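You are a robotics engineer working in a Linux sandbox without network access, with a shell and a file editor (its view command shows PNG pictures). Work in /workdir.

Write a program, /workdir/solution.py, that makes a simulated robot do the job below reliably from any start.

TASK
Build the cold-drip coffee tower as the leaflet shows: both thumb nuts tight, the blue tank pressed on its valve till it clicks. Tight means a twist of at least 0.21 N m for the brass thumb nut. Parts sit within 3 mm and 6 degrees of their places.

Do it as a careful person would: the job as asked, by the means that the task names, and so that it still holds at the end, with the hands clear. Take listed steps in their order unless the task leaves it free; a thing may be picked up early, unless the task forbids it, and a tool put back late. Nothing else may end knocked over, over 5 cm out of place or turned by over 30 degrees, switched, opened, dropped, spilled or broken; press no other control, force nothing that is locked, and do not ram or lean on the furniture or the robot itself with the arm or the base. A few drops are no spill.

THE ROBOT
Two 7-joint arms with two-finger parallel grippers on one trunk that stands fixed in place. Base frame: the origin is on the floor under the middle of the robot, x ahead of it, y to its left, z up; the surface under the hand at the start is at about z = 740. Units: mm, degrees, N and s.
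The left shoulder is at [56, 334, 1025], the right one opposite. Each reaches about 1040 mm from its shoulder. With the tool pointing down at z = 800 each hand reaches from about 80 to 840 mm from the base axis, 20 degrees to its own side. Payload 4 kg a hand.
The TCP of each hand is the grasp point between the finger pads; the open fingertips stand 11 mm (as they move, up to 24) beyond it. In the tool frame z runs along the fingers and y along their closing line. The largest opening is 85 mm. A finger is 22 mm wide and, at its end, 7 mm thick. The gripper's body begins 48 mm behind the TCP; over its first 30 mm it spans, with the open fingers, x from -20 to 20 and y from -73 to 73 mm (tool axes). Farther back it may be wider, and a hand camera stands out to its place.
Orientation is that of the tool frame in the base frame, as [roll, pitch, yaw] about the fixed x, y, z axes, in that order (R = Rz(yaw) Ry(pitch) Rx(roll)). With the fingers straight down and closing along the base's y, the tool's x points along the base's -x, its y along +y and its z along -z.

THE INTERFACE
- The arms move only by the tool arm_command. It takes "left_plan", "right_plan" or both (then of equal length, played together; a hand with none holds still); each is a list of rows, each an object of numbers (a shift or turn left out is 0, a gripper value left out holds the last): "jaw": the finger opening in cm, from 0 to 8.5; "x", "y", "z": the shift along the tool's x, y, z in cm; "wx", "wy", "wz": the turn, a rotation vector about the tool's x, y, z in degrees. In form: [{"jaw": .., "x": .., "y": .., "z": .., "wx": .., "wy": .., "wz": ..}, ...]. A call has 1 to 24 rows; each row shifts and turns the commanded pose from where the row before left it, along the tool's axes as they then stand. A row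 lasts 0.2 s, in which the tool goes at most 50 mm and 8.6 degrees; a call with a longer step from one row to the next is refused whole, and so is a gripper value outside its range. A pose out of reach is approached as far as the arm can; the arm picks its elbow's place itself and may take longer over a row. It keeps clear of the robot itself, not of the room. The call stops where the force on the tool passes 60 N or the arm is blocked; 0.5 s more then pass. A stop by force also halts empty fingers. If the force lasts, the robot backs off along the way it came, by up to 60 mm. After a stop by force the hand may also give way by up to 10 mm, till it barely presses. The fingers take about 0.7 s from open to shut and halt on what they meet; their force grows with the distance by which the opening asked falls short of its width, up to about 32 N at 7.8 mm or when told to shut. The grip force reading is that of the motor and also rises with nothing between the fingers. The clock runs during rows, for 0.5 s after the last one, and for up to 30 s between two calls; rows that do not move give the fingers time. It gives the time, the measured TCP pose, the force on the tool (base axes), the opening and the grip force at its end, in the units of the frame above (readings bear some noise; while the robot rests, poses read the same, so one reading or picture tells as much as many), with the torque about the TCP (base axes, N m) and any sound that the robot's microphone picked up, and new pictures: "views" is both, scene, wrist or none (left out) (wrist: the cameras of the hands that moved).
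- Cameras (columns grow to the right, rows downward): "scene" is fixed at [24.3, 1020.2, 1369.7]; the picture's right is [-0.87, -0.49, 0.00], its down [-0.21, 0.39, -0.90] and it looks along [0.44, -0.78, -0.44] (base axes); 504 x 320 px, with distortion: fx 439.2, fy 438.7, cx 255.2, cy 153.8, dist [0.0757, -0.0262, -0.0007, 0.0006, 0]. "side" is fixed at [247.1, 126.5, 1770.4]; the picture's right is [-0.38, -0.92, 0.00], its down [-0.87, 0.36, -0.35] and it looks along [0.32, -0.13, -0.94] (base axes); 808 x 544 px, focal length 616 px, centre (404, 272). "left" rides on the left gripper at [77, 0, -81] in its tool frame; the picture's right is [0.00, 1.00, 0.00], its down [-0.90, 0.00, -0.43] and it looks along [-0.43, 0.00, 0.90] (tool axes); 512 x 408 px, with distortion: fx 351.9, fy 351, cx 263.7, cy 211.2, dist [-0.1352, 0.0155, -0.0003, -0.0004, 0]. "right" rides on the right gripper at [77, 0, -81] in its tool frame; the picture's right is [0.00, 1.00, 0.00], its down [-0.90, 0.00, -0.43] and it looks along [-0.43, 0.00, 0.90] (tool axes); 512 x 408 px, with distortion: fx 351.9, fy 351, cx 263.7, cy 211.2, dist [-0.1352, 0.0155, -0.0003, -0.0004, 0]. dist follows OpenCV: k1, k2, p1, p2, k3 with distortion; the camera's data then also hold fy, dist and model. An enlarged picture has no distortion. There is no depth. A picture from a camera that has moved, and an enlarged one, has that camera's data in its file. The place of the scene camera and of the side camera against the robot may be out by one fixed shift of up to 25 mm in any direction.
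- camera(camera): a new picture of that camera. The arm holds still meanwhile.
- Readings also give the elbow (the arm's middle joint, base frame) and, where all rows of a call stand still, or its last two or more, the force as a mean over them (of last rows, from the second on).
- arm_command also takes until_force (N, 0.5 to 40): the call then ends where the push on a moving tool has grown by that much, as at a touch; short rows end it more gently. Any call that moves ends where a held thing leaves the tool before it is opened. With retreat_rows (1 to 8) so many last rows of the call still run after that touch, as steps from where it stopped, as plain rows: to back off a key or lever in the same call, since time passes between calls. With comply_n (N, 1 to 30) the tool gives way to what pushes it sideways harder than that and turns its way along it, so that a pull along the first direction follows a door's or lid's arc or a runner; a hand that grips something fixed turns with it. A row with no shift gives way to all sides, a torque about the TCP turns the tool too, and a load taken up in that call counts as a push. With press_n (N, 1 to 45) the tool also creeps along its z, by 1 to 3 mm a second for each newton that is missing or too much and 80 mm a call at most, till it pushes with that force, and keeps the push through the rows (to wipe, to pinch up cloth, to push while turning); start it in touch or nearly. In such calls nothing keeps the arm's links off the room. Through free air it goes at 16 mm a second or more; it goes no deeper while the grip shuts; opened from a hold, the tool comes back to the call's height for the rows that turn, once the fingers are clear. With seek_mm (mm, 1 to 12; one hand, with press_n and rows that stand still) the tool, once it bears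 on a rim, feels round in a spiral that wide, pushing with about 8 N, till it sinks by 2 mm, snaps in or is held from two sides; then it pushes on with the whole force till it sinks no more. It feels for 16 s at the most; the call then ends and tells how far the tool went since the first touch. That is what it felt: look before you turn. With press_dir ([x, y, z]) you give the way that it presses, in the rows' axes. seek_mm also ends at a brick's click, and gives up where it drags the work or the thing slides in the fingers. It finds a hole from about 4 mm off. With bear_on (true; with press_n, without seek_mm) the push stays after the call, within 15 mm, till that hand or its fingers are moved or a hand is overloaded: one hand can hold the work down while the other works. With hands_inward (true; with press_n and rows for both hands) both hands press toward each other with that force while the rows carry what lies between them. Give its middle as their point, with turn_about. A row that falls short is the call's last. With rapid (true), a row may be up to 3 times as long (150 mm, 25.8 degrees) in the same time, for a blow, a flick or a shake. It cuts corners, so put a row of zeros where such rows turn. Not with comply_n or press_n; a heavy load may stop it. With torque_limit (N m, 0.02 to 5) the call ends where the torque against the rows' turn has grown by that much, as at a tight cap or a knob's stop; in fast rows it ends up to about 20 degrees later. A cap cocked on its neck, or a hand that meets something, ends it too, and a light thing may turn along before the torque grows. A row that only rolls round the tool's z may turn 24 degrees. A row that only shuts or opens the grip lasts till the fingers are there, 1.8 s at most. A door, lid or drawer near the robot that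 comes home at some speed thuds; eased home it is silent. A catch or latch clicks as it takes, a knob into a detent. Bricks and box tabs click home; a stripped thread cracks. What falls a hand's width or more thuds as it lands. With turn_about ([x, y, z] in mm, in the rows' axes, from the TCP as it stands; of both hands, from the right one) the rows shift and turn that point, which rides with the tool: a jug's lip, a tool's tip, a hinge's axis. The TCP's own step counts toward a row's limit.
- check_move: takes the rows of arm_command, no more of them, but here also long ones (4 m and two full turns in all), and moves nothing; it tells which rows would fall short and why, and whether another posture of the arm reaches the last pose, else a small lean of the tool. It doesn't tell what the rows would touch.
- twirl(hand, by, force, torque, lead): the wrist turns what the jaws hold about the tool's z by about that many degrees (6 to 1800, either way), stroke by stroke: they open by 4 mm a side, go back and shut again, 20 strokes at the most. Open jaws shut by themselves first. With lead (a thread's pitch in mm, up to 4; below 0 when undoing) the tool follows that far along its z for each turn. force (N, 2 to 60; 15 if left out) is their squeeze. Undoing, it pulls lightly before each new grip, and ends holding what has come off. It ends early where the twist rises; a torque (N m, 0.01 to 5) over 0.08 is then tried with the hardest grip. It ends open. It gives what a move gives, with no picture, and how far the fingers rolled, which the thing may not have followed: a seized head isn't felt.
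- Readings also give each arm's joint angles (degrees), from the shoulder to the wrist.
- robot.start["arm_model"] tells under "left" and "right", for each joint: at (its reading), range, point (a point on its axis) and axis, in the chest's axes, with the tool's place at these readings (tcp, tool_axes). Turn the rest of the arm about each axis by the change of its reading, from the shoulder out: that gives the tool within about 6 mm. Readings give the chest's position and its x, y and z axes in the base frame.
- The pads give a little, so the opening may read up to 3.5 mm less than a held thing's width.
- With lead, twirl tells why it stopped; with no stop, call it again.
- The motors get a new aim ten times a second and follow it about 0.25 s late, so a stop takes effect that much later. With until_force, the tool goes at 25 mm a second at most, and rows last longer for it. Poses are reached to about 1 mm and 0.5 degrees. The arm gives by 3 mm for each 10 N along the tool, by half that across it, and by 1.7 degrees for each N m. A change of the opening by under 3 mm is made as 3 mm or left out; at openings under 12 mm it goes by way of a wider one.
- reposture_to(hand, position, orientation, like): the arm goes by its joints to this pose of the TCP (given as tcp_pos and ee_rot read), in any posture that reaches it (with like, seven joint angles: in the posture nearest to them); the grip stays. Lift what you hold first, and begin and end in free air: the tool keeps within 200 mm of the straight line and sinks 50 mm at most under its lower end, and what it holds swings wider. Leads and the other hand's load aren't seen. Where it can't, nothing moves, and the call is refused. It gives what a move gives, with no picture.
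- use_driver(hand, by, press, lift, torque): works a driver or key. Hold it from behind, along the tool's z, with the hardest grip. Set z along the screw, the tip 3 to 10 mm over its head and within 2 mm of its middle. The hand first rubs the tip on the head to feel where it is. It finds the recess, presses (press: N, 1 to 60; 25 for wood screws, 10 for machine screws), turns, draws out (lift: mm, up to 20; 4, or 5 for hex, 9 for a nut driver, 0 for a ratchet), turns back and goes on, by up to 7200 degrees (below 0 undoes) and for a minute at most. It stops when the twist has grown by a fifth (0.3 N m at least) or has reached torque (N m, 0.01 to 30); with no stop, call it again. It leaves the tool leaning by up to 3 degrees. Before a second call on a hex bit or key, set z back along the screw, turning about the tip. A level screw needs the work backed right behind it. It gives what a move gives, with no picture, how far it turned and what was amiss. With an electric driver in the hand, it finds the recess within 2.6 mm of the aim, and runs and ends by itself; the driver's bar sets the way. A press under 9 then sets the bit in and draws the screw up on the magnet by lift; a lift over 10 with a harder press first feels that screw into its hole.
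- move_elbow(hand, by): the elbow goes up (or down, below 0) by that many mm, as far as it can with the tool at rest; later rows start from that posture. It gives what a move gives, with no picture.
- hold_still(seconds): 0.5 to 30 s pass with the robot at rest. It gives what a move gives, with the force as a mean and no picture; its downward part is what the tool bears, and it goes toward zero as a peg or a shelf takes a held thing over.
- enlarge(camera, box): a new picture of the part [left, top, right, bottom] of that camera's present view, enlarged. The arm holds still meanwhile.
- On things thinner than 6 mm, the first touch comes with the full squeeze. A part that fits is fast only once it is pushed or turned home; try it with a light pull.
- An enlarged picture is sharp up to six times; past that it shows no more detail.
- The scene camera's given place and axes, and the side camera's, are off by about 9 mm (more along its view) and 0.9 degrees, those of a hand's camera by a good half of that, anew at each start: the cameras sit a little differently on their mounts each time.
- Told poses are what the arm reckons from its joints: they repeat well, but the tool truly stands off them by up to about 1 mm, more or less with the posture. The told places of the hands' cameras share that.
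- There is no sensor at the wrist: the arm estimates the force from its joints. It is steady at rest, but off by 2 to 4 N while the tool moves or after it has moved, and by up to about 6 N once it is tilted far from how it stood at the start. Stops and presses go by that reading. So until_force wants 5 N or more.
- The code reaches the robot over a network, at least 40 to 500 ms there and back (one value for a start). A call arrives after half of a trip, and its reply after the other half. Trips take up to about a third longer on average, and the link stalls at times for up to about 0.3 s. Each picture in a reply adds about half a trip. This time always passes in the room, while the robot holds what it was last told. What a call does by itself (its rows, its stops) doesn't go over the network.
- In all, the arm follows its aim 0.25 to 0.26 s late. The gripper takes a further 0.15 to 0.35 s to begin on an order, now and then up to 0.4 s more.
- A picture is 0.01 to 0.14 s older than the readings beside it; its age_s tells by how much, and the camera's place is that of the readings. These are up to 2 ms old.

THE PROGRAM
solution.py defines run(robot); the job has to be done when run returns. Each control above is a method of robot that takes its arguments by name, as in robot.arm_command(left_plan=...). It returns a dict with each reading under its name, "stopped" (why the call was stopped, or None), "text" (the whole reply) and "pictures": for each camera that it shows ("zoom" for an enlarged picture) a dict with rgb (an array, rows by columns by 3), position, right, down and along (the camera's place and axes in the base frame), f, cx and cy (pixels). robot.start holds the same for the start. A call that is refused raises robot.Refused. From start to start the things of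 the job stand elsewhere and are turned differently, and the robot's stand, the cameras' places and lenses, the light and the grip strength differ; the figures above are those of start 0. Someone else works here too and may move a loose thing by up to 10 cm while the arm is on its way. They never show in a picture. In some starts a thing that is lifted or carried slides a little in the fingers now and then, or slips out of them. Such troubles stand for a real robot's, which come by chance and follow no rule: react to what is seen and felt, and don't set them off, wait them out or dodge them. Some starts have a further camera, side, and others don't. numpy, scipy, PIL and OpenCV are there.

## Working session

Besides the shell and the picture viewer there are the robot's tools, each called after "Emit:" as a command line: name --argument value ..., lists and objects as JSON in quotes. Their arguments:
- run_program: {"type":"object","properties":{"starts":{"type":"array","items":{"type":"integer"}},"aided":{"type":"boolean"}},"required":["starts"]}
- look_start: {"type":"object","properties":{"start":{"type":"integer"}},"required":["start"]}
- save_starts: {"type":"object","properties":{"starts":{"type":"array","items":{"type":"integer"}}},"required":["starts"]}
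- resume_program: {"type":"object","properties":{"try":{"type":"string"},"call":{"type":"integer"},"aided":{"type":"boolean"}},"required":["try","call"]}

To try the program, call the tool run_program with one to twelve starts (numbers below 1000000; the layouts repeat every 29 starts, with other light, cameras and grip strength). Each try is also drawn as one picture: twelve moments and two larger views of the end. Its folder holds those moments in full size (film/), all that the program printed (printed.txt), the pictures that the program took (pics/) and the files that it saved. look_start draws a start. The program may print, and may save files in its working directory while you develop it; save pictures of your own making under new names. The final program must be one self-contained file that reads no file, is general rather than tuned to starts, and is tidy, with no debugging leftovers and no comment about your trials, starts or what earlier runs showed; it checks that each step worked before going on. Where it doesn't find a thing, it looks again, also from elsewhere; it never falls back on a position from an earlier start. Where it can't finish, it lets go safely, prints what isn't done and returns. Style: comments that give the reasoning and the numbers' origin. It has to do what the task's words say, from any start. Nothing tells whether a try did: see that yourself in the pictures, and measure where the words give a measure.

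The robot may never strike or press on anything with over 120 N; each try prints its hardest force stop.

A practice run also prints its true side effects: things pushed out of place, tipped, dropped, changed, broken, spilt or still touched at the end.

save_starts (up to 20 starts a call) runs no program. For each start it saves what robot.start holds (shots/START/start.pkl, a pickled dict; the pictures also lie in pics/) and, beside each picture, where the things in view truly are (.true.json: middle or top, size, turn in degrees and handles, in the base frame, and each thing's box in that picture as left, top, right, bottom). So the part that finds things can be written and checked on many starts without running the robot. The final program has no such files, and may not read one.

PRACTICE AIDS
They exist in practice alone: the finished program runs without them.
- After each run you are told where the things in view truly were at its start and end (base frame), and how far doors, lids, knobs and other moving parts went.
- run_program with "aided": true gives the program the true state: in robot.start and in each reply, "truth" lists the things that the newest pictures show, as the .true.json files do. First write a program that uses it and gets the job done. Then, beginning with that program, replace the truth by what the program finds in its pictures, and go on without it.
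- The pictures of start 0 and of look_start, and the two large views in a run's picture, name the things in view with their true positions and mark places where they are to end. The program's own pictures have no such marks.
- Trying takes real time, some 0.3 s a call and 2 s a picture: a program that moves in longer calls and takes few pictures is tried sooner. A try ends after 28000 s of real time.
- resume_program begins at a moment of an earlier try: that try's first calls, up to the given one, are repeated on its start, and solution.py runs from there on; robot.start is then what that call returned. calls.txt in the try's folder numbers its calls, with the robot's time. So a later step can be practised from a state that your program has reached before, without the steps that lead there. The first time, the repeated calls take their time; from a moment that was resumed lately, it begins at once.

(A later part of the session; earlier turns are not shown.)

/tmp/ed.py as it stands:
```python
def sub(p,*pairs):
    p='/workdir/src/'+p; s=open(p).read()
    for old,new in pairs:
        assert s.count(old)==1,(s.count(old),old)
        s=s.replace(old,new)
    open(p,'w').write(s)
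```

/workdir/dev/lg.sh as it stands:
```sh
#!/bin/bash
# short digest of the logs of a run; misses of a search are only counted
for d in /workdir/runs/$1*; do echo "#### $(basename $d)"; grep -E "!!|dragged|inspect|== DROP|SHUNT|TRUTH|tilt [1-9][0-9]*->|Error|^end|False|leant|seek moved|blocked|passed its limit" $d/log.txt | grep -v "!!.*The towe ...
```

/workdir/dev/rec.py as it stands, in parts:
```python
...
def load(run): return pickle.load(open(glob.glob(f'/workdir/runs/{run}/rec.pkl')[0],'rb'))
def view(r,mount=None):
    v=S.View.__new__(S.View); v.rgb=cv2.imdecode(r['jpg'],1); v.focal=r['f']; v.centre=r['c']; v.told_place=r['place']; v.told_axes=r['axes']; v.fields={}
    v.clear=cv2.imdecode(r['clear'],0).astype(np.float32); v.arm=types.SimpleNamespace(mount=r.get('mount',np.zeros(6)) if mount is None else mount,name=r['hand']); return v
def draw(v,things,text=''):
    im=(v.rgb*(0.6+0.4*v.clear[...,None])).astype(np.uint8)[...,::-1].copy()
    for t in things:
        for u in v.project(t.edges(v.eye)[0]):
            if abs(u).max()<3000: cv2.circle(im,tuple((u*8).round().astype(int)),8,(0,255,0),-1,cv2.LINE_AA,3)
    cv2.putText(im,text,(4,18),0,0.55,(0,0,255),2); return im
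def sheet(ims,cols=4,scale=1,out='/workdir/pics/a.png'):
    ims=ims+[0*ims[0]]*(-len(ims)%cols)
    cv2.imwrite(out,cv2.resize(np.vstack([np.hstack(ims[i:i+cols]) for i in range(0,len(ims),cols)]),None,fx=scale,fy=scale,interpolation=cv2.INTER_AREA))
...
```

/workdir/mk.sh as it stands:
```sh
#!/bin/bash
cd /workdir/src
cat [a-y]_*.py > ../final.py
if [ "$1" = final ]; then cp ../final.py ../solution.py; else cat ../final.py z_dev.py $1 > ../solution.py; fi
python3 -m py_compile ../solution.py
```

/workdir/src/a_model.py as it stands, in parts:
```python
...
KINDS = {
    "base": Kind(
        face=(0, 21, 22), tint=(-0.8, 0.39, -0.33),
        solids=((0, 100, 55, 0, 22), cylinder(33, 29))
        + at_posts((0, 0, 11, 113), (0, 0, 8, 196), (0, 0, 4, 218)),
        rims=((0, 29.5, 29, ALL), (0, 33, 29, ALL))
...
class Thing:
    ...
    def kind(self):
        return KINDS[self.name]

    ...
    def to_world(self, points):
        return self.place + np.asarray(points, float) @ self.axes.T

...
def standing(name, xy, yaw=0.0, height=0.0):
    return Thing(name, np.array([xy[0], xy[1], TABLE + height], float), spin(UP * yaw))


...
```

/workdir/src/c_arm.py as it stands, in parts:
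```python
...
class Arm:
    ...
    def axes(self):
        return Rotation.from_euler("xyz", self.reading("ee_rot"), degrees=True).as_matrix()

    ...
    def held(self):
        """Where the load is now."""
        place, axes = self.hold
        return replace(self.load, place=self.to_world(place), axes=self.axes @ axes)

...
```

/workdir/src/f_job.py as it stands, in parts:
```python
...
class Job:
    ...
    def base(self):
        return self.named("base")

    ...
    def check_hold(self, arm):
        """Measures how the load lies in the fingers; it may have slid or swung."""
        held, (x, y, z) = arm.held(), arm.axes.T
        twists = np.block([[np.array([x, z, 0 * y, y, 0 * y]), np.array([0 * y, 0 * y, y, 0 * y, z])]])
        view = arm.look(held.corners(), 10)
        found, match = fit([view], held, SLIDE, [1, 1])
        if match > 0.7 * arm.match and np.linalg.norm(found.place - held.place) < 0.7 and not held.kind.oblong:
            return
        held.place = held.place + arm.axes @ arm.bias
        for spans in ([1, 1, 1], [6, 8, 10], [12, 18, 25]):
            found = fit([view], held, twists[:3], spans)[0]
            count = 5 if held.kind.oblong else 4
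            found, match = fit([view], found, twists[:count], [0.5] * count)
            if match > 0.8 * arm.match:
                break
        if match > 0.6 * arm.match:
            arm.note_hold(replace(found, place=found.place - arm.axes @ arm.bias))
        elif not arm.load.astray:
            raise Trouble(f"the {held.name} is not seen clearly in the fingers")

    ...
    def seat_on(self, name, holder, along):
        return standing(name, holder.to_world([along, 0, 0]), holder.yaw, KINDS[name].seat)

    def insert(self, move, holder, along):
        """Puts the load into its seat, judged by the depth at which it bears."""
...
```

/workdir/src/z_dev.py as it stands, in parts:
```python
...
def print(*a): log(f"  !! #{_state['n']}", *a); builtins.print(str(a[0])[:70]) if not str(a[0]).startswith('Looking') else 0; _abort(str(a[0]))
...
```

Emit:
run_program --starts '[64,65,66,67,68,69,70]' --aided true

```text
start 64: the program ran to its end; ended at 1263 s after 548 calls; force stops 0; side effects: none; picture: runs/033_start64/film.png
truly, at the start (base frame, mm): tower base middle [648.0, -9.0, 849.0], turned -152.0 degrees; clear carafe middle [487.0, 72.0, 770.0], turned -180.0 degrees; black funnel middle [471.0, 247.0, 748.0], turned 84.0 degrees; dark shelf board middle [572.0, 210.0, 746.0], turned -101.0 degrees; amber grounds cup middle [405.0, 60.0, 767.0], turned 96.0 degrees; mesh filter middle [701.0, 210.0, 761.0], turned -84.0 degrees; white drip spreader middle [713.0, 294.0, 747.0], turned -145.0 degrees; pale shelf board middle [548.0, -226.0, 746.0], turned -146.0 degrees; steel drip valve middle [632.0, -353.0, 761.0], turned -74.0 degrees; wooden tank lid middle [472.0, -83.0, 752.0], turned -75.0 degrees; brass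 thumb nut middle [391.0, -5.0, 747.0], turned -75.0 degrees; brass thumb nut middle [378.0, -78.0, 747.0], turned 99.0 degrees; blue water tank middle [460.0, -373.0, 773.0], turned -121.0 degrees
truly, at the end (base frame, mm): tower base middle [619.0, 36.0, 849.0], turned -121.0 degrees; clear carafe middle [619.0, 36.0, 792.0], turned 164.0 degrees; black funnel middle [619.0, 36.0, 822.0], turned 46.0 degrees; dark shelf board middle [619.0, 35.0, 858.0], turned -121.0 degrees; amber grounds cup middle [620.0, 35.0, 869.0], turned 72.0 degrees; mesh filter middle [619.0, 34.0, 866.0], turned -138.0 degrees; white drip spreader middle [620.0, 34.0, 896.0], turned 154.0 degrees; pale shelf board middle [619.0, 35.0, 942.0], turned -121.0 degrees; wooden tank lid middle [620.0, 35.0, 1023.0], turned -54.0 degrees; brass thumb nut middle [583.0, -24.0, 955.0], turned -97.0 degrees; brass thumb nut middle [655.0, 96.0, 955.0], turned 85.0 degrees; blue water tank middle [620.0, 35.0, 985.0], turned -129.0 degrees
The tower stands, with both nuts tight and the tank clicked home.

start 65: the program ran to its end; ended at 1236 s after 525 calls; force stops 0; side effects: none; picture: runs/033_start65/film.png
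truly, at the start (base frame, mm): tower base middle [472.0, -130.0, 849.0], turned 3.0 degrees; clear carafe middle [571.0, -12.0, 770.0], turned -58.0 degrees; black funnel middle [468.0, 106.0, 748.0], turned -19.0 degrees; dark shelf board middle [712.0, -62.0, 746.0], turned 57.0 degrees; amber grounds cup middle [617.0, 88.0, 767.0], turned -118.0 degrees; mesh filter middle [469.0, 215.0, 761.0], turned -2.0 degrees; white drip spreader middle [498.0, 307.0, 747.0], turned -144.0 degrees; pale shelf board middle [501.0, -335.0, 746.0], turned 83.0 degrees; steel drip valve middle [713.0, -341.0, 761.0], turned -86.0 degrees; wooden tank lid middle [575.0, -520.0, 752.0], turned 107.0 degrees; brass thumb nut middle [375.0, -246.0, 747.0], turned -1.0 degrees; brass thumb nut middle [387.0, -308.0, 747.0], turned -94.0 degrees; blue water tank middle [632.0, -242.0, 773.0], turned 71.0 degrees
truly, at the end (base frame, mm): tower base middle [472.0, -130.0, 849.0], turned 3.0 degrees; clear carafe middle [471.0, -129.0, 792.0], turned -63.0 degrees; black funnel middle [470.0, -129.0, 822.0], turned -31.0 degrees; dark shelf board middle [471.0, -130.0, 858.0], turned 3.0 degrees; amber grounds cup middle [470.0, -130.0, 869.0], turned -114.0 degrees; mesh filter middle [470.0, -130.0, 866.0], turned -15.0 degrees; white drip spreader middle [470.0, -130.0, 896.0], turned -164.0 degrees; pale shelf board middle [472.0, -130.0, 942.0], turned 3.0 degrees; steel drip valve middle [472.0, -129.0, 947.0], turned -60.0 degrees; wooden tank lid middle [471.0, -129.0, 1023.0], turned 155.0 degrees; brass thumb nut middle [402.0, -133.0, 955.0], turned -23.0 degrees; brass thumb nut middle [542.0, -126.0, 955.0], turned -150.0 degrees; blue water tank middle [472.0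, -129.0, 985.0], turned 88.0 degrees
The tower stands, with both nuts tight and the tank clicked home.

start 66: the program ran to its end; ended at 1215 s after 533 calls; force stops 0; side effects: none; picture: runs/033_start66/film.png
truly, at the start (base frame, mm): tower base middle [592.0, -21.0, 849.0], turned -93.0 degrees; clear carafe middle [498.0, 334.0, 770.0], turned 152.0 degrees; black funnel middle [514.0, 156.0, 748.0], turned 164.0 degrees; dark shelf board middle [621.0, 199.0, 746.0], turned -98.0 degrees; amber grounds cup middle [716.0, -152.0, 767.0], turned -63.0 degrees; mesh filter middle [716.0, 257.0, 761.0], turned -130.0 degrees; white drip spreader middle [670.0, 379.0, 747.0], turned 179.0 degrees; pale shelf board middle [557.0, -268.0, 746.0], turned -122.0 degrees; steel drip valve middle [442.0, -237.0, 761.0], turned 120.0 degrees; wooden tank lid middle [728.0, -291.0, 752.0], turned -67.0 degrees; brass thumb nut middle [477.0, -94.0, 747.0], turned -2.0 degrees; brass thumb nut middle [691.0, -19.0, 747.0], turned 59.0 degrees; blue water tank middle [732.0, 49.0, 773.0], turned 87.0 degrees
truly, at the end (base frame, mm): tower base middle [592.0, -21.0, 849.0], turned -93.0 degrees; clear carafe middle [593.0, -21.0, 792.0], turned 119.0 degrees; black funnel middle [593.0, -22.0, 822.0], turned 153.0 degrees; dark shelf board middle [593.0, -21.0, 858.0], turned -93.0 degrees; amber grounds cup middle [593.0, -22.0, 869.0], turned -36.0 degrees; mesh filter middle [593.0, -21.0, 866.0], turned -156.0 degrees; white drip spreader middle [592.0, -22.0, 896.0], turned 139.0 degrees; pale shelf board middle [592.0, -22.0, 942.0], turned -93.0 degrees; steel drip valve middle [593.0, -22.0, 947.0], turned 118.0 degrees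; wooden tank lid middle [592.0, -22.0, 1023.0], turned -47.0 degrees; brass thumb nut middle [589.0, -91.0, 955.0], turned -140.0 degrees; brass thumb nut middle [596.0, 49.0, 955.0], turned 56.0 degrees; blue water tank middle [593.0, -22.0, 985.0], turned 77.0 degrees
The tower stands, with both nuts tight and the tank clicked home.

start 67: the program ran to its end; ended at 1397 s after 567 calls; force stops 0; side effects: none; picture: runs/033_start67/film.png
truly, at the start (base frame, mm): tower base middle [617.0, -44.0, 849.0], turned 10.0 degrees; clear carafe middle [427.0, 61.0, 770.0], turned -87.0 degrees; black funnel middle [728.0, 458.0, 748.0], turned -112.0 degrees; dark shelf board middle [552.0, 423.0, 746.0], turned 105.0 degrees; amber grounds cup middle [675.0, 284.0, 767.0], turned -27.0 degrees; mesh filter middle [749.0, 136.0, 761.0], turned 150.0 degrees; white drip spreader middle [553.0, 104.0, 747.0], turned -149.0 degrees; pale shelf board middle [735.0, -210.0, 746.0], turned -166.0 degrees; steel drip valve middle [388.0, -336.0, 761.0], turned -128.0 degrees; wooden tank lid middle [656.0, -397.0, 752.0], turned 2.0 degrees; brass thumb nut middle [455.0, -27.0, 747.0], turned -40.0 degrees; brass thumb nut middle [468.0, -229.0, 747.0], turned 77.0 degrees; blue water tank middle [538.0, -422.0, 773.0], turned -134.0 degrees
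truly, at the end (base frame, mm): tower base middle [581.0, -73.0, 849.0], turned 23.0 degrees; clear carafe middle [581.0, -72.0, 792.0], turned -86.0 degrees; black funnel middle [580.0, -72.0, 822.0], turned -142.0 degrees; dark shelf board middle [580.0, -72.0, 858.0], turned 23.0 degrees; amber grounds cup middle [581.0, -72.0, 869.0], turned -26.0 degrees; mesh filter middle [581.0, -72.0, 866.0], turned 146.0 degrees; white drip spreader middle [581.0, -72.0, 896.0], turned -170.0 degrees; pale shelf board middle [581.0, -73.0, 942.0], turned -157.0 degrees; steel drip valve middle [581.0, -72.0, 947.0], turned -120.0 degrees; wooden tank lid middle [581.0, -72.0, 1023.0], turned 43.0 degrees; brass thumb nut middle [516.0, -100.0, 955.0], turned -112.0 degrees; brass thumb nut middle [645.0, -45.0, 955.0], turned -17.0 degrees; blue water tank middle [581.0, -72.0, 985.0], turned -111.0 degrees
The tower stands, with both nuts tight and the tank clicked home.

start 68: the program ran to its end; ended at 1256 s after 518 calls; force stops 0; side effects: none; picture: runs/033_start68/film.png
truly, at the start (base frame, mm): tower base middle [593.0, -240.0, 849.0], turned 12.0 degrees; clear carafe middle [411.0, -209.0, 770.0], turned -174.0 degrees; black funnel middle [437.0, 176.0, 748.0], turned -118.0 degrees; dark shelf board middle [583.0, 90.0, 746.0], turned 84.0 degrees; amber grounds cup middle [402.0, -61.0, 767.0], turned -24.0 degrees; mesh filter middle [719.0, 381.0, 761.0], turned -115.0 degrees; white drip spreader middle [533.0, 322.0, 747.0], turned -146.0 degrees; pale shelf board middle [537.0, -421.0, 746.0], turned -138.0 degrees; steel drip valve middle [400.0, -310.0, 761.0], turned -103.0 degrees; wooden tank lid middle [675.0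, 30.0, 752.0], turned -85.0 degrees; brass thumb nut middle [529.0, -109.0, 747.0], turned 164.0 degrees; brass thumb nut middle [707.0, -380.0, 747.0], turned -109.0 degrees; blue water tank middle [698.0, 122.0, 773.0], turned -142.0 degrees
truly, at the end (base frame, mm): tower base middle [593.0, -240.0, 849.0], turned 12.0 degrees; clear carafe middle [594.0, -240.0, 792.0], turned -169.0 degrees; black funnel middle [594.0, -239.0, 822.0], turned -120.0 degrees; dark shelf board middle [594.0, -241.0, 858.0], turned 12.0 degrees; amber grounds cup middle [595.0, -241.0, 869.0], turned -64.0 degrees; mesh filter middle [596.0, -242.0, 866.0], turned 166.0 degrees; white drip spreader middle [596.0, -241.0, 896.0], turned -179.0 degrees; pale shelf board middle [594.0, -240.0, 942.0], turned -168.0 degrees; steel drip valve middle [594.0, -240.0, 947.0], turned -139.0 degrees; wooden tank lid middle [594.0, -239.0, 1023.0], turned -96.0 degrees; brass thumb nut middle [525.0, -255.0, 955.0], turned 117.0 degrees; brass thumb nut middle [662.0, -225.0, 955.0], turned -119.0 degrees; blue water tank middle [594.0, -240.0, 985.0], turned -165.0 degrees
The tower stands, with both nuts tight and the tank clicked home.

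start 69: the program ran to its end; ended at 1288 s after 557 calls; force stops 0; side effects: none; picture: runs/033_start69/film.png
truly, at the start (base frame, mm): tower base middle [492.0, -81.0, 849.0], turned 84.0 degrees; clear carafe middle [504.0, 176.0, 770.0], turned -69.0 degrees; black funnel middle [500.0, 72.0, 748.0], turned 9.0 degrees; dark shelf board middle [669.0, 83.0, 746.0], turned 142.0 degrees; amber grounds cup middle [534.0, 277.0, 767.0], turned -123.0 degrees; mesh filter middle [709.0, -85.0, 761.0], turned -129.0 degrees; white drip spreader middle [666.0, 222.0, 747.0], turned -68.0 degrees; pale shelf board middle [692.0, -194.0, 746.0], turned 15.0 degrees; steel drip valve middle [521.0, -490.0, 761.0], turned 44.0 degrees; wooden tank lid middle [536.0, -249.0, 752.0], turned -157.0 degrees; brass thumb nut middle [554.0, -339.0, 747.0], turned 128.0 degrees; brass thumb nut middle [678.0, -378.0, 747.0], turned 52.0 degrees; blue water tank middle [834.0, -299.0, 773.0], turned -169.0 degrees
truly, at the end (base frame, mm): tower base middle [493.0, -81.0, 849.0], turned 83.0 degrees; clear carafe middle [493.0, -80.0, 792.0], turned -84.0 degrees; black funnel middle [494.0, -80.0, 822.0], turned -14.0 degrees; dark shelf board middle [494.0, -81.0, 858.0], turned 83.0 degrees; amber grounds cup middle [494.0, -82.0, 869.0], turned -158.0 degrees; mesh filter middle [495.0, -82.0, 866.0], turned -114.0 degrees; white drip spreader middle [495.0, -82.0, 896.0], turned -95.0 degrees; pale shelf board middle [494.0, -80.0, 942.0], turned 83.0 degrees; steel drip valve middle [494.0, -80.0, 947.0], turned 112.0 degrees; wooden tank lid middle [495.0, -80.0, 1023.0], turned -97.0 degrees; brass thumb nut middle [485.0, -150.0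, 955.0], turned 122.0 degrees; brass thumb nut middle [502.0, -11.0, 955.0], turned 65.0 degrees; blue water tank middle [494.0, -80.0, 985.0], turned -124.0 degrees
The tower stands, with both nuts tight and the tank clicked home.

start 70: the program ran to its end; ended at 1185 s after 534 calls; force stops 0; side effects: none; picture: runs/033_start70/film.png
truly, at the start (base frame, mm): tower base middle [564.0, -34.0, 849.0], turned -174.0 degrees; clear carafe middle [529.0, 193.0, 770.0], turned -166.0 degrees; black funnel middle [418.0, 157.0, 748.0], turned -89.0 degrees; dark shelf board middle [514.0, 287.0, 746.0], turned 2.0 degrees; amber grounds cup middle [615.0, 124.0, 767.0], turned -9.0 degrees; mesh filter middle [809.0, 300.0, 761.0], turned 44.0 degrees; white drip spreader middle [769.0, 390.0, 747.0], turned 4.0 degrees; pale shelf board middle [527.0, -279.0, 746.0], turned 100.0 degrees; steel drip valve middle [431.0, -168.0, 761.0], turned -55.0 degrees; wooden tank lid middle [415.0, -306.0, 752.0], turned -143.0 degrees; brass thumb nut middle [425.0, 79.0, 747.0], turned 24.0 degrees; brass thumb nut middle [393.0, -35.0, 747.0], turned 141.0 degrees; blue water tank middle [660.0, -164.0, 773.0], turned 26.0 degrees
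truly, at the end (base frame, mm): tower base middle [564.0, -33.0, 849.0], turned -174.0 degrees; clear carafe middle [565.0, -33.0, 792.0], turned -167.0 degrees; black funnel middle [565.0, -32.0, 822.0], turned -105.0 degrees; dark shelf board middle [563.0, -33.0, 858.0], turned 6.0 degrees; amber grounds cup middle [563.0, -33.0, 869.0], turned -10.0 degrees; mesh filter middle [563.0, -34.0, 866.0], turned 5.0 degrees; white drip spreader middle [563.0, -33.0, 896.0], turned -27.0 degrees; pale shelf board middle [564.0, -34.0, 942.0], turned 6.0 degrees; steel drip valve middle [565.0, -34.0, 947.0], turned -32.0 degrees; wooden tank lid middle [565.0, -35.0, 1023.0], turned -77.0 degrees; brass thumb nut middle [634.0, -26.0, 955.0], turned -29.0 degrees; brass thumb nut middle [494.0, -41.0, 955.0], turned -156.0 degrees; blue water tank middle [565.0, -34.0, 985.0], turned 39.0 degrees
The tower stands, with both nuts tight and the tank clicked home.
```

```bash
cd /workdir; dev/lg.sh 033 150 14; ls runs/033_start68; ls runs/033_start68/film; ls start0 start0/pics; python3 - <<'EOF'
import json,glob
f=sorted(glob.glob('/workdir/shots/*/pics/*side*.true.json'))[0]
d=json.load(open(f)); print(f, type(d)); print(json.dumps(d)[:1500])
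EOF
```

```text
#### 033_start64
 dragged to [620 35] 59
end 548 1263.2 {}
#### 033_start65
 seek moved [-2.2 -0.3 0.3]
end 525 1236 {}
#### 033_start66
end 533 1214.8 {}
#### 033_start67
 dragged to [579 -72] 23
 !! #509 SLIP
end 567 1397.1 {}
#### 033_start68
end 518 1255.5 {}
#### 033_start69
 seek moved [ 0 -0.5 -1.4]
 !! #462 SLIP
end 557 1288.1 {}
#### 033_start70
end 534 1185.4 {}
calls.txt
film
film.png
log.txt
pics
printed.txt
rec.pkl
solution.py
00_0s.png
01_44s.png
02_92s.png
03_139s.png
04_213s.png
05_299s.png
06_416s.png
07_572s.png
08_805s.png
09_952s.png
10_1128s.png
11_1256s.png
start0:
pics

start0/pics:
000_left.json
000_left.png
000_right.json
000_right.png
000_scene.json
000_scene.png
000_side.json
000_side.png
/workdir/shots/0/pics/000_side.true.json <class 'dict'>
{"time_s": 0.0, "things": [{"name": "tower base", "centre": [585.0, -19.0, 849.0], "size": [200.0, 110.0, 218.0], "yaw": -89.0, "tilt": 0, "foot_top_z": [740.0, 958.0], "box": [343, 222, 472, 338]}, {"name": "clear carafe", "centre": [386.0, 224.0, 770.0], "size": [57.0, 57.0, 60.0], "yaw": 93.0, "tilt": 0, "foot_top_z": [740.0, 800.0], "box": [292, 429, 333, 469]}, {"name": "black funnel", "centre": [513.0, 252.0, 748.0], "size": [57.0, 57.0, 16.0], "yaw": -127.0, "tilt": 0, "foot_top_z": [740.0, 756.0], "box": [256, 367, 291, 402]}, {"name": "dark shelf board", "centre": [451.0, 26.0, 746.0], "size": [180.0, 58.0, 12.0], "yaw": -74.0, "tilt": 0, "foot_top_z": [740.0, 752.0], "box": [360, 323, 464, 415]}, {"name": "amber grounds cup", "centre": [502.0, 366.0, 767.0], "size": [54.0, 54.0, 54.0], "yaw": -151.0, "tilt": 0, "foot_top_z": [740.0, 794.0], "box": [204, 397, 220, 404]}, {"name": "mesh filter", "centre": [719.0, -11.0, 761.0], "size": [36.0, 36.0, 41.0], "yaw": 171.0, "tilt": 0,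 "foot_top_z": [740.0, 781.0], "box": [365, 216, 385, 237]}, {"name": "white drip spreader", "centre": [644.0, 321.0, 747.0], "size": [56.0, 56.0, 15.0], "yaw": 113.0, "tilt": 0, "foot_top_z": [740.0, 755.0], "box": [195, 313, 229, 345]}, {"name": "pale shelf board", "centre": [487.0, -417.0, 746.0], "size": [180.0, 58.0, 12.0], "yaw": -23.0, "tilt": 0, "foot_top_z": [740.0, 752.0], "box": [609, 211, 654, 306]}, {"name": "steel drip valve", "centre": [562.0, -254.0, 761.0], "size": [38.0, 38.0
```

View /workdir/runs/033_start68/film.png

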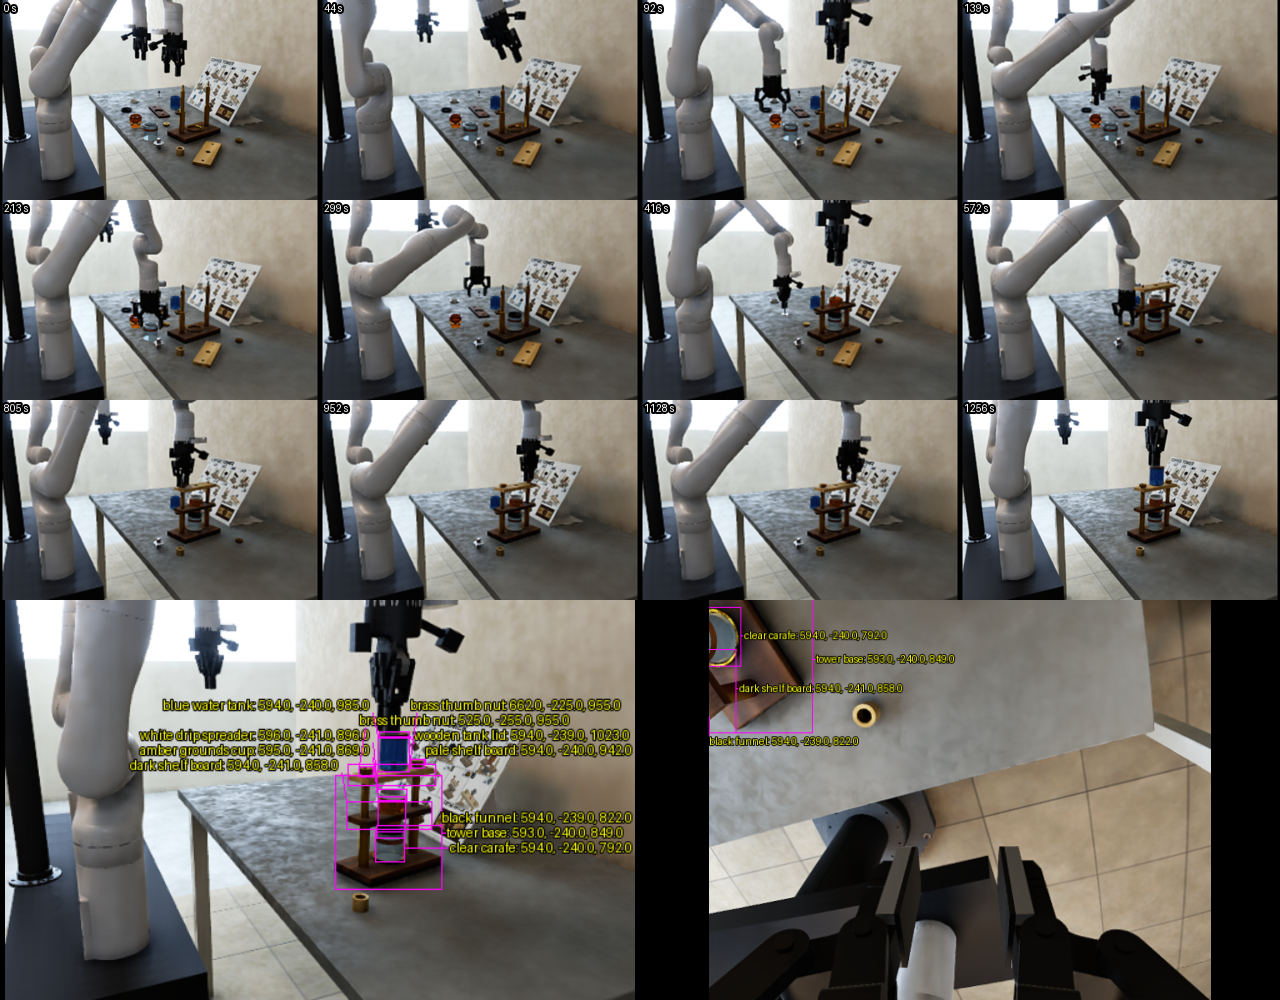

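```bash
cd /workdir; for s in 68 69; do grep -E "insert|measure_posts|lower|hold|plan " runs/033_start$s/log.txt | grep -v arm_command | sed 's/ F \[.*//; s/  */ /g; s/ tilt 0//' | cut -c1-110 | head -36; echo; done
```

```text
 plan carafe at [ 411. -209.] right pitch 5 az 45->50 cost 4.8 
 #105 fit base insert m=1.34 d=[0.3 0.2 0. ] a=0.08 err [ 0.8 -0.8 0. ] dyaw 0.4
 #107 hold carafe m=1.12/1.55 d=[0. 0. 0.] a=[0. 0. 0.] err [ 1. -0.9 0.1]
 #114 lower short -0.1 lateral [0.1 0.4]
 #117 fit carafe insert m=1.42 d=[0.1 0.4 0. ] err [ 0.9 -0.5 0. ]
 plan funnel at [436. 176.] right pitch 0 az 60->57 cost 3.1 
 #135 fit carafe insert m=1.40 d=[0. 0.2 0. ] err [ 0.9 -0.3 0. ]
 #137 hold funnel m=1.81/2.17 d=[0. 0. 0.] a=[0. 0. 0.] err [1. 0. 0.4]
 #141 lower short 0.2 lateral [0.3 0.2]
 #144 fit funnel insert m=2.34 d=[0.3 0. 0. ] err [ 0.2 -1.3 0. ]
 plan dark board at [582. 90.] right pitch 0 az 83->12 cost 7.7 
 #146 fit post measure_posts m=2.04 d=[0.1 0.2 0. ] err [ 1.1 -1. 0. ]
 #148 fit post measure_posts m=1.85 d=[ 0. -0.1 0. ] err [ 0.8 -0.2 0. ]
 #161 hold dark board m=1.85/2.10 d=[-0.5 -0.3 -0. ] a=[ 0. -0.7 0.1] err [ 0.8 -0.9 0.3] dyaw 0.3
 #170 lower short -0.1 lateral [ 0.4 -0.2]
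 #173 fit dark board insert m=1.42 d=[ 0.9 -0.6 0. ] a=-0.15 err [ 0.8 -1.2 0. ] dyaw 0.2
 plan cup at [402. -62.] right pitch 0 az 60->20 cost 2.7 
 #186 fit dark board insert m=1.74 d=[-0.4 0.1 0. ] a=0.04 err [ 0.4 -1.1 0. ] dyaw 0.2
 #188 hold cup m=1.00/1.32 d=[0. 0. 0.] a=[0. 0. 0.] err [-0.3 -0.3 0. ]
 #194 lower short -0.1 lateral [-0. -0.3]
 #197 fit cup insert m=1.75 d=[ 0.5 -0.2 0. ] err [ 0.9 -0.3 0. ]
 plan filter at [717. 381.] left pitch 0 az 0->-45 cost 6.5 RELAY [500. 80.]->0
 #212 hold filter m=1.17/1.01 d=[-0.1 1.3 0.5] a=[-0. -0.3 -0. ] err [-2. -0.2 0.2]
 #222 lower short -0.4 lateral [ 0.3 -0.1]
 plan filter at [500. 80.] right pitch 0 az 52->20 cost 3.9 
 #243 fit cup insert m=2.02 d=[-0.2 -0.2 0. ] err [ 0.6 -0.6 0. ]
 #245 hold filter m=1.01/1.03 d=[0. 0. 0.] a=[0. 0. 0.] err [ 0.2 -0.4 0.3]
 #250 lower short 0.5 lateral [ 0.3 -0.1]
 #253 fit filter insert m=1.10 d=[ 1. -0.8 0. ] err [ 0.6 -0.4 0.5]
 plan spreader at [532. 322.] right pitch 20 az 52->20 cost 7.8 
 #269 fit cup insert m=2.04 d=[ 0.6 -0.2 0. ] err [ 0.2 -0.8 0. ]
 #271 hold spreader m=2.06/2.12 d=[0. 0. 0.] a=[0. 0. 0.] err [ 0.8 -1.5 0.4]
 #277 lower short 0.3 lateral [ 0.2 -0.2]
 #280 fit spreader insert m=2.23 d=[ 0.5 -0.1 0. ] err [ 0.7 -0.9 0.5]
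 plan pale board at [ 537. -421.] right pitch 0 az 42->12 cost 3.3 
 #282 fit post measure_posts m=2.04 d=[0.4 0.3 0. ] err [ 1.3 -1.1 0. ]

 plan carafe at [504. 176.] right pitch 5 az 60->46 cost 4.7 
 #97 fit base insert m=1.36 d=[ 0.8 -0.5 0. ] a=0.15 err [0.6 0.3 0. ] dyaw -0.4
 #99 hold carafe m=1.37/1.59 d=[0. 0. 0.] a=[0. 0. 0.] err [ 0.6 -0.1 -0.4]
 #107 lower short -0.1 lateral [0. 0.3]
 #110 fit carafe insert m=1.49 d=[-0.1 0.8 0. ] err [0.5 0.1 0. ]
 plan funnel at [499. 73.] right pitch 0 az 60->39 cost 3.3 
 #128 fit carafe insert m=1.46 d=[0.1 0. 0. ] err [0.6 0.1 0. ]
 #130 hold funnel m=2.07/1.97 d=[0. 0. 0.] a=[0. 0. 0.] err [-0.1 -0.3 0. ]
 #137 lower short 0.3 lateral [0.5 0.1]
 #140 fit funnel insert m=2.30 d=[0.8 0.4 0. ] err [0.4 0.5 0. ]
 plan dark board at [668. 84.] left pitch 0 az -38->-96 cost 5.0 
 #143 fit post measure_posts m=1.44 d=[-1.4 0.2 0. ] err [-1.2 0.5 0. ]
 #145 fit post measure_posts m=1.88 d=[-1.3 0.1 0. ] err [-0.2 0.4 0. ]
 #156 hold dark board m=1.91/1.78 d=[ 1.1 0.9 -0.1] a=[ 0. -0.3 0. ] err [-1.3 -0.7 0.1] dyaw 0.4
 #164 lower short -0.3 lateral [-0.1 -0.3]
 #167 fit dark board insert m=1.28 d=[-0.4 -0.2 0. ] a=-0.11 err [-1.1 0.2 0. ] dyaw 0.5
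 plan cup at [533. 277.] left pitch 0 az -22->-59 cost 2.7 
 #180 fit dark board insert m=1.51 d=[-0.2 0.9 0. ] a=-0.09 err [-1.3 1.1 0. ] dyaw 0.4
 #182 hold cup m=1.23/1.26 d=[-0. 0.9 -0.3] a=[ 0. -0.1 0. ] err [-0.8 -0.3 0.1]
 #191 lower short 0.4 lateral [ 0.1 -0.3]
 #194 fit cup insert m=1.33 d=[0.2 0.1 0. ] err [-1.2 0.1 0. ]
 plan filter at [709. -84.] right pitch 5 az 30->46 cost 4.7 
 #213 fit cup insert m=1.92 d=[1.6 0.2 0. ] err [0.4 0.3 0. ]
 #215 hold filter m=1.05/1.08 d=[0. 0. 0.] a=[0. 0. 0.] err [0. 0.1 0.6]
 #219 lower short 0.2 lateral [0.7 1. ]
 #222 fit filter insert m=1.05 d=[0.9 0.7 0. ] err [ 0.3 -0. 0.5]
 plan spreader at [665. 222.] left pitch 0 az -22->-52 cost 2.9 
 #236 fit cup insert m=1.47 d=[-1.4 0.2 0. ] err [-1. 0.4 0. ]
 #238 hold spreader m=2.22/1.86 d=[-0.2 0.6 -0.4] a=[ 0. -0.3 0. ] err [-1.4 0.8 -0.4]
 #244 lower short 0.2 lateral [ 0.3 -0.3]
 #247 fit spreader insert m=1.56 d=[ 0.4 -0.6 0. ] err [-0.6 0.8 0.5]
 plan pale board at [ 692. -193.] right pitch 0 az 15->83 cost 2.9 
 #250 fit post measure_posts m=1.66 d=[ 2. -1.1 0. ] err [0.6 0.6 0. ]
 #252 fit post measure_posts m=1.56 d=[ 1.3 -1.2 0. ] err [1.1 0.3 0. ]
 #269 hold pale board m=2.23/2.52 d=[-0.2 0.5 0. ] a=[-0. -0.2 -0. ] err [ 1. 0.7 -0.5] dyaw -0.3
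 #278 lower short 6.8 lateral [0.5 0.2]
```

```bash
cd /workdir; python3 - <<'EOF'
import sys; sys.path.insert(0,'/tmp')
from ed import sub
sub('f_job.py',
('''        return standing(name, holder.to_world([along, 0, 0]), holder.yaw, KINDS[name].seat)
''','''        """A part's place. Each joint has up to 1 mm of play; so that it does not add up over
        the storeys, the part is aimed a little against its holder's drift from the base."""
        place = holder.to_world([along, 0, 0])
        drift = place[:2] - holder.axes[:2, 0] * along - self.base.place[:2]
        aim = place[:2] - drift / max(2, np.linalg.norm(drift) / 0.7)
        return standing(name, aim, holder.yaw, KINDS[name].seat)
'''.replace("place[:2] - holder.axes[:2, 0] * along - self.base.place[:2]","(holder.place - self.base.place)[:2]")
 .replace("        place = holder.to_world([along, 0, 0])\n","").replace("aim = place[:2] -","aim = holder.to_world([along, 0, 0])[:2] -")))
EOF
grep -A7 "def seat_on" src/f_job.py; ./mk.sh; grep -B6 -A12 "pale board is not seen" runs/032_start61/log.txt | head -0; python3 - <<'EOF'
import sys; sys.path.insert(0,'/workdir/dev')
from rec import *
R=load('032_start61')
ims=[]
for r in R['fits']:
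    if r['n'] in (398,399,403):
        print(r['n'],r['who'][0],r['spans'],round(r['match'],2),(r['found'][0]-r['guess'][0]).round(1),r['truth'][0]['centre'],r['truth'][0]['tilt'],r['opening'])
rs=[r for r in R['fits'] if r['n']==403]
sheet([draw(view(rs[0]),[S.Thing('pale board',*rs[0]['guess'])],'guess'),draw(view(rs[-1]),[S.Thing('pale board',*rs[-1]['found'])],'found')],2,1)
EOF
```

```text
    def seat_on(self, name, holder, along):
        """A part's place. Each joint has up to 1 mm of play; so that it does not add up over
        the storeys, the part is aimed a little against its holder's drift from the base."""
        drift = (holder.place - self.base.place)[:2]
        aim = holder.to_world([along, 0, 0])[:2] - drift / max(2, np.linalg.norm(drift) / 0.7)
        return standing(name, aim, holder.yaw, KINDS[name].seat)

    def insert(self, move, holder, along):
398 update [np.float64(3.0052393554461716), np.float64(3.0052393554461716), np.float64(1.5026196777230858)] 2.37 [-1.  -0.1  0. ] [561.0, -120.0, 746.0] 0 58.0
399 grip [0.5, 0.5, 0.5] 2.41 [0.  0.  0.1] [561.0, -120.0, 746.0] 0 58.0
403 check_hold [1, 1] 2.11 [-1.9  1.6  0. ] [641.0, 84.0, 978.0] 0 58.0
403 check_hold [1, 1, 1] 0.47 [0.1 0.1 0.3] [641.0, 84.0, 978.0] 0 58.0
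403 check_hold [0.5, 0.5, 0.5, 0.5, 0.5] 1.48 [-1.5  1.1 -0.1] [641.0, 84.0, 978.0] 0 58.0
403 check_hold [6, 8, 10] 0.73 [ 0.8  1.1 -9.6] [641.0, 84.0, 978.0] 0 58.0
403 check_hold [0.5, 0.5, 0.5, 0.5, 0.5] 0.73 [-0.1  0.1  0. ] [641.0, 84.0, 978.0] 0 58.0
403 check_hold [12, 18, 25] 0.55 [ 0.5  0.7 -2.2] [641.0, 84.0, 978.0] 0 58.0
403 check_hold [0.5, 0.5, 0.5, 0.5, 0.5] 1.16 [-1.6  1.  -0.6] [641.0, 84.0, 978.0] 0 58.0
```

View /workdir/pics/a.png

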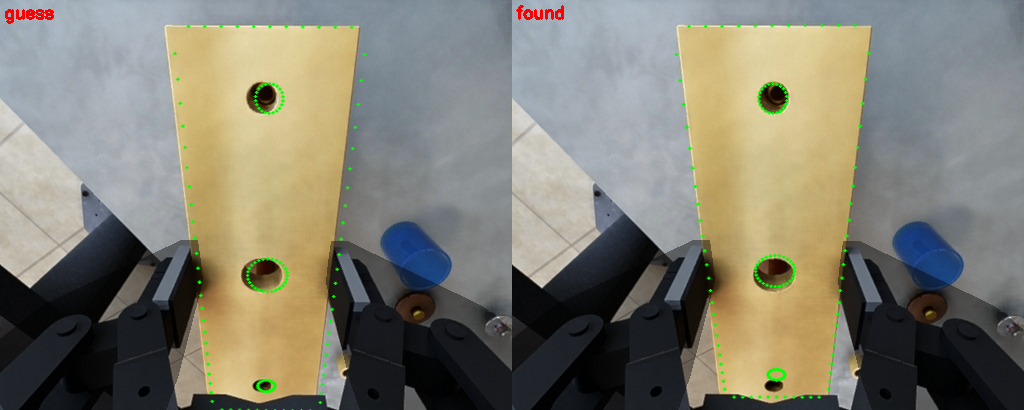

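```bash
cd /workdir; python3 - <<'EOF'
import sys; sys.path.insert(0,'/tmp')
from ed import sub
sub('f_job.py',
('''        if match > 0.7 * arm.match and np.linalg.norm(found.place - held.place) < 0.7 and not held.kind.oblong:
            return
        held.place = held.place + arm.axes @ arm.bias
        for spans in ([1, 1, 1], [6, 8, 10], [12, 18, 25]):
''','''        if match > 0.7 * arm.match:
            if np.linalg.norm(found.place - held.place) < 0.7 and not held.kind.oblong:
                return
            held.place = held.place + y * ((found.place - held.place) @ y)  # the fingers may give to one side
        held.place = held.place + arm.axes @ arm.bias
        for spans in ([1, 1, 1], [6, 8, 10], [12, 18, 25]):  # along the pads and round the closing line
'''),
('''        """A part's place. Each joint has up to 1 mm of play; so that it does not add up over
        the storeys, the part is aimed a little against its holder's drift from the base."""
''','''        """A part's place, aimed a little against its holder's drift from the base.

        Each joint has about 1 mm of play, which over three storeys could add up to 3 mm.
        """
'''))
EOF
./mk.sh
```

```text
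(no output)
```

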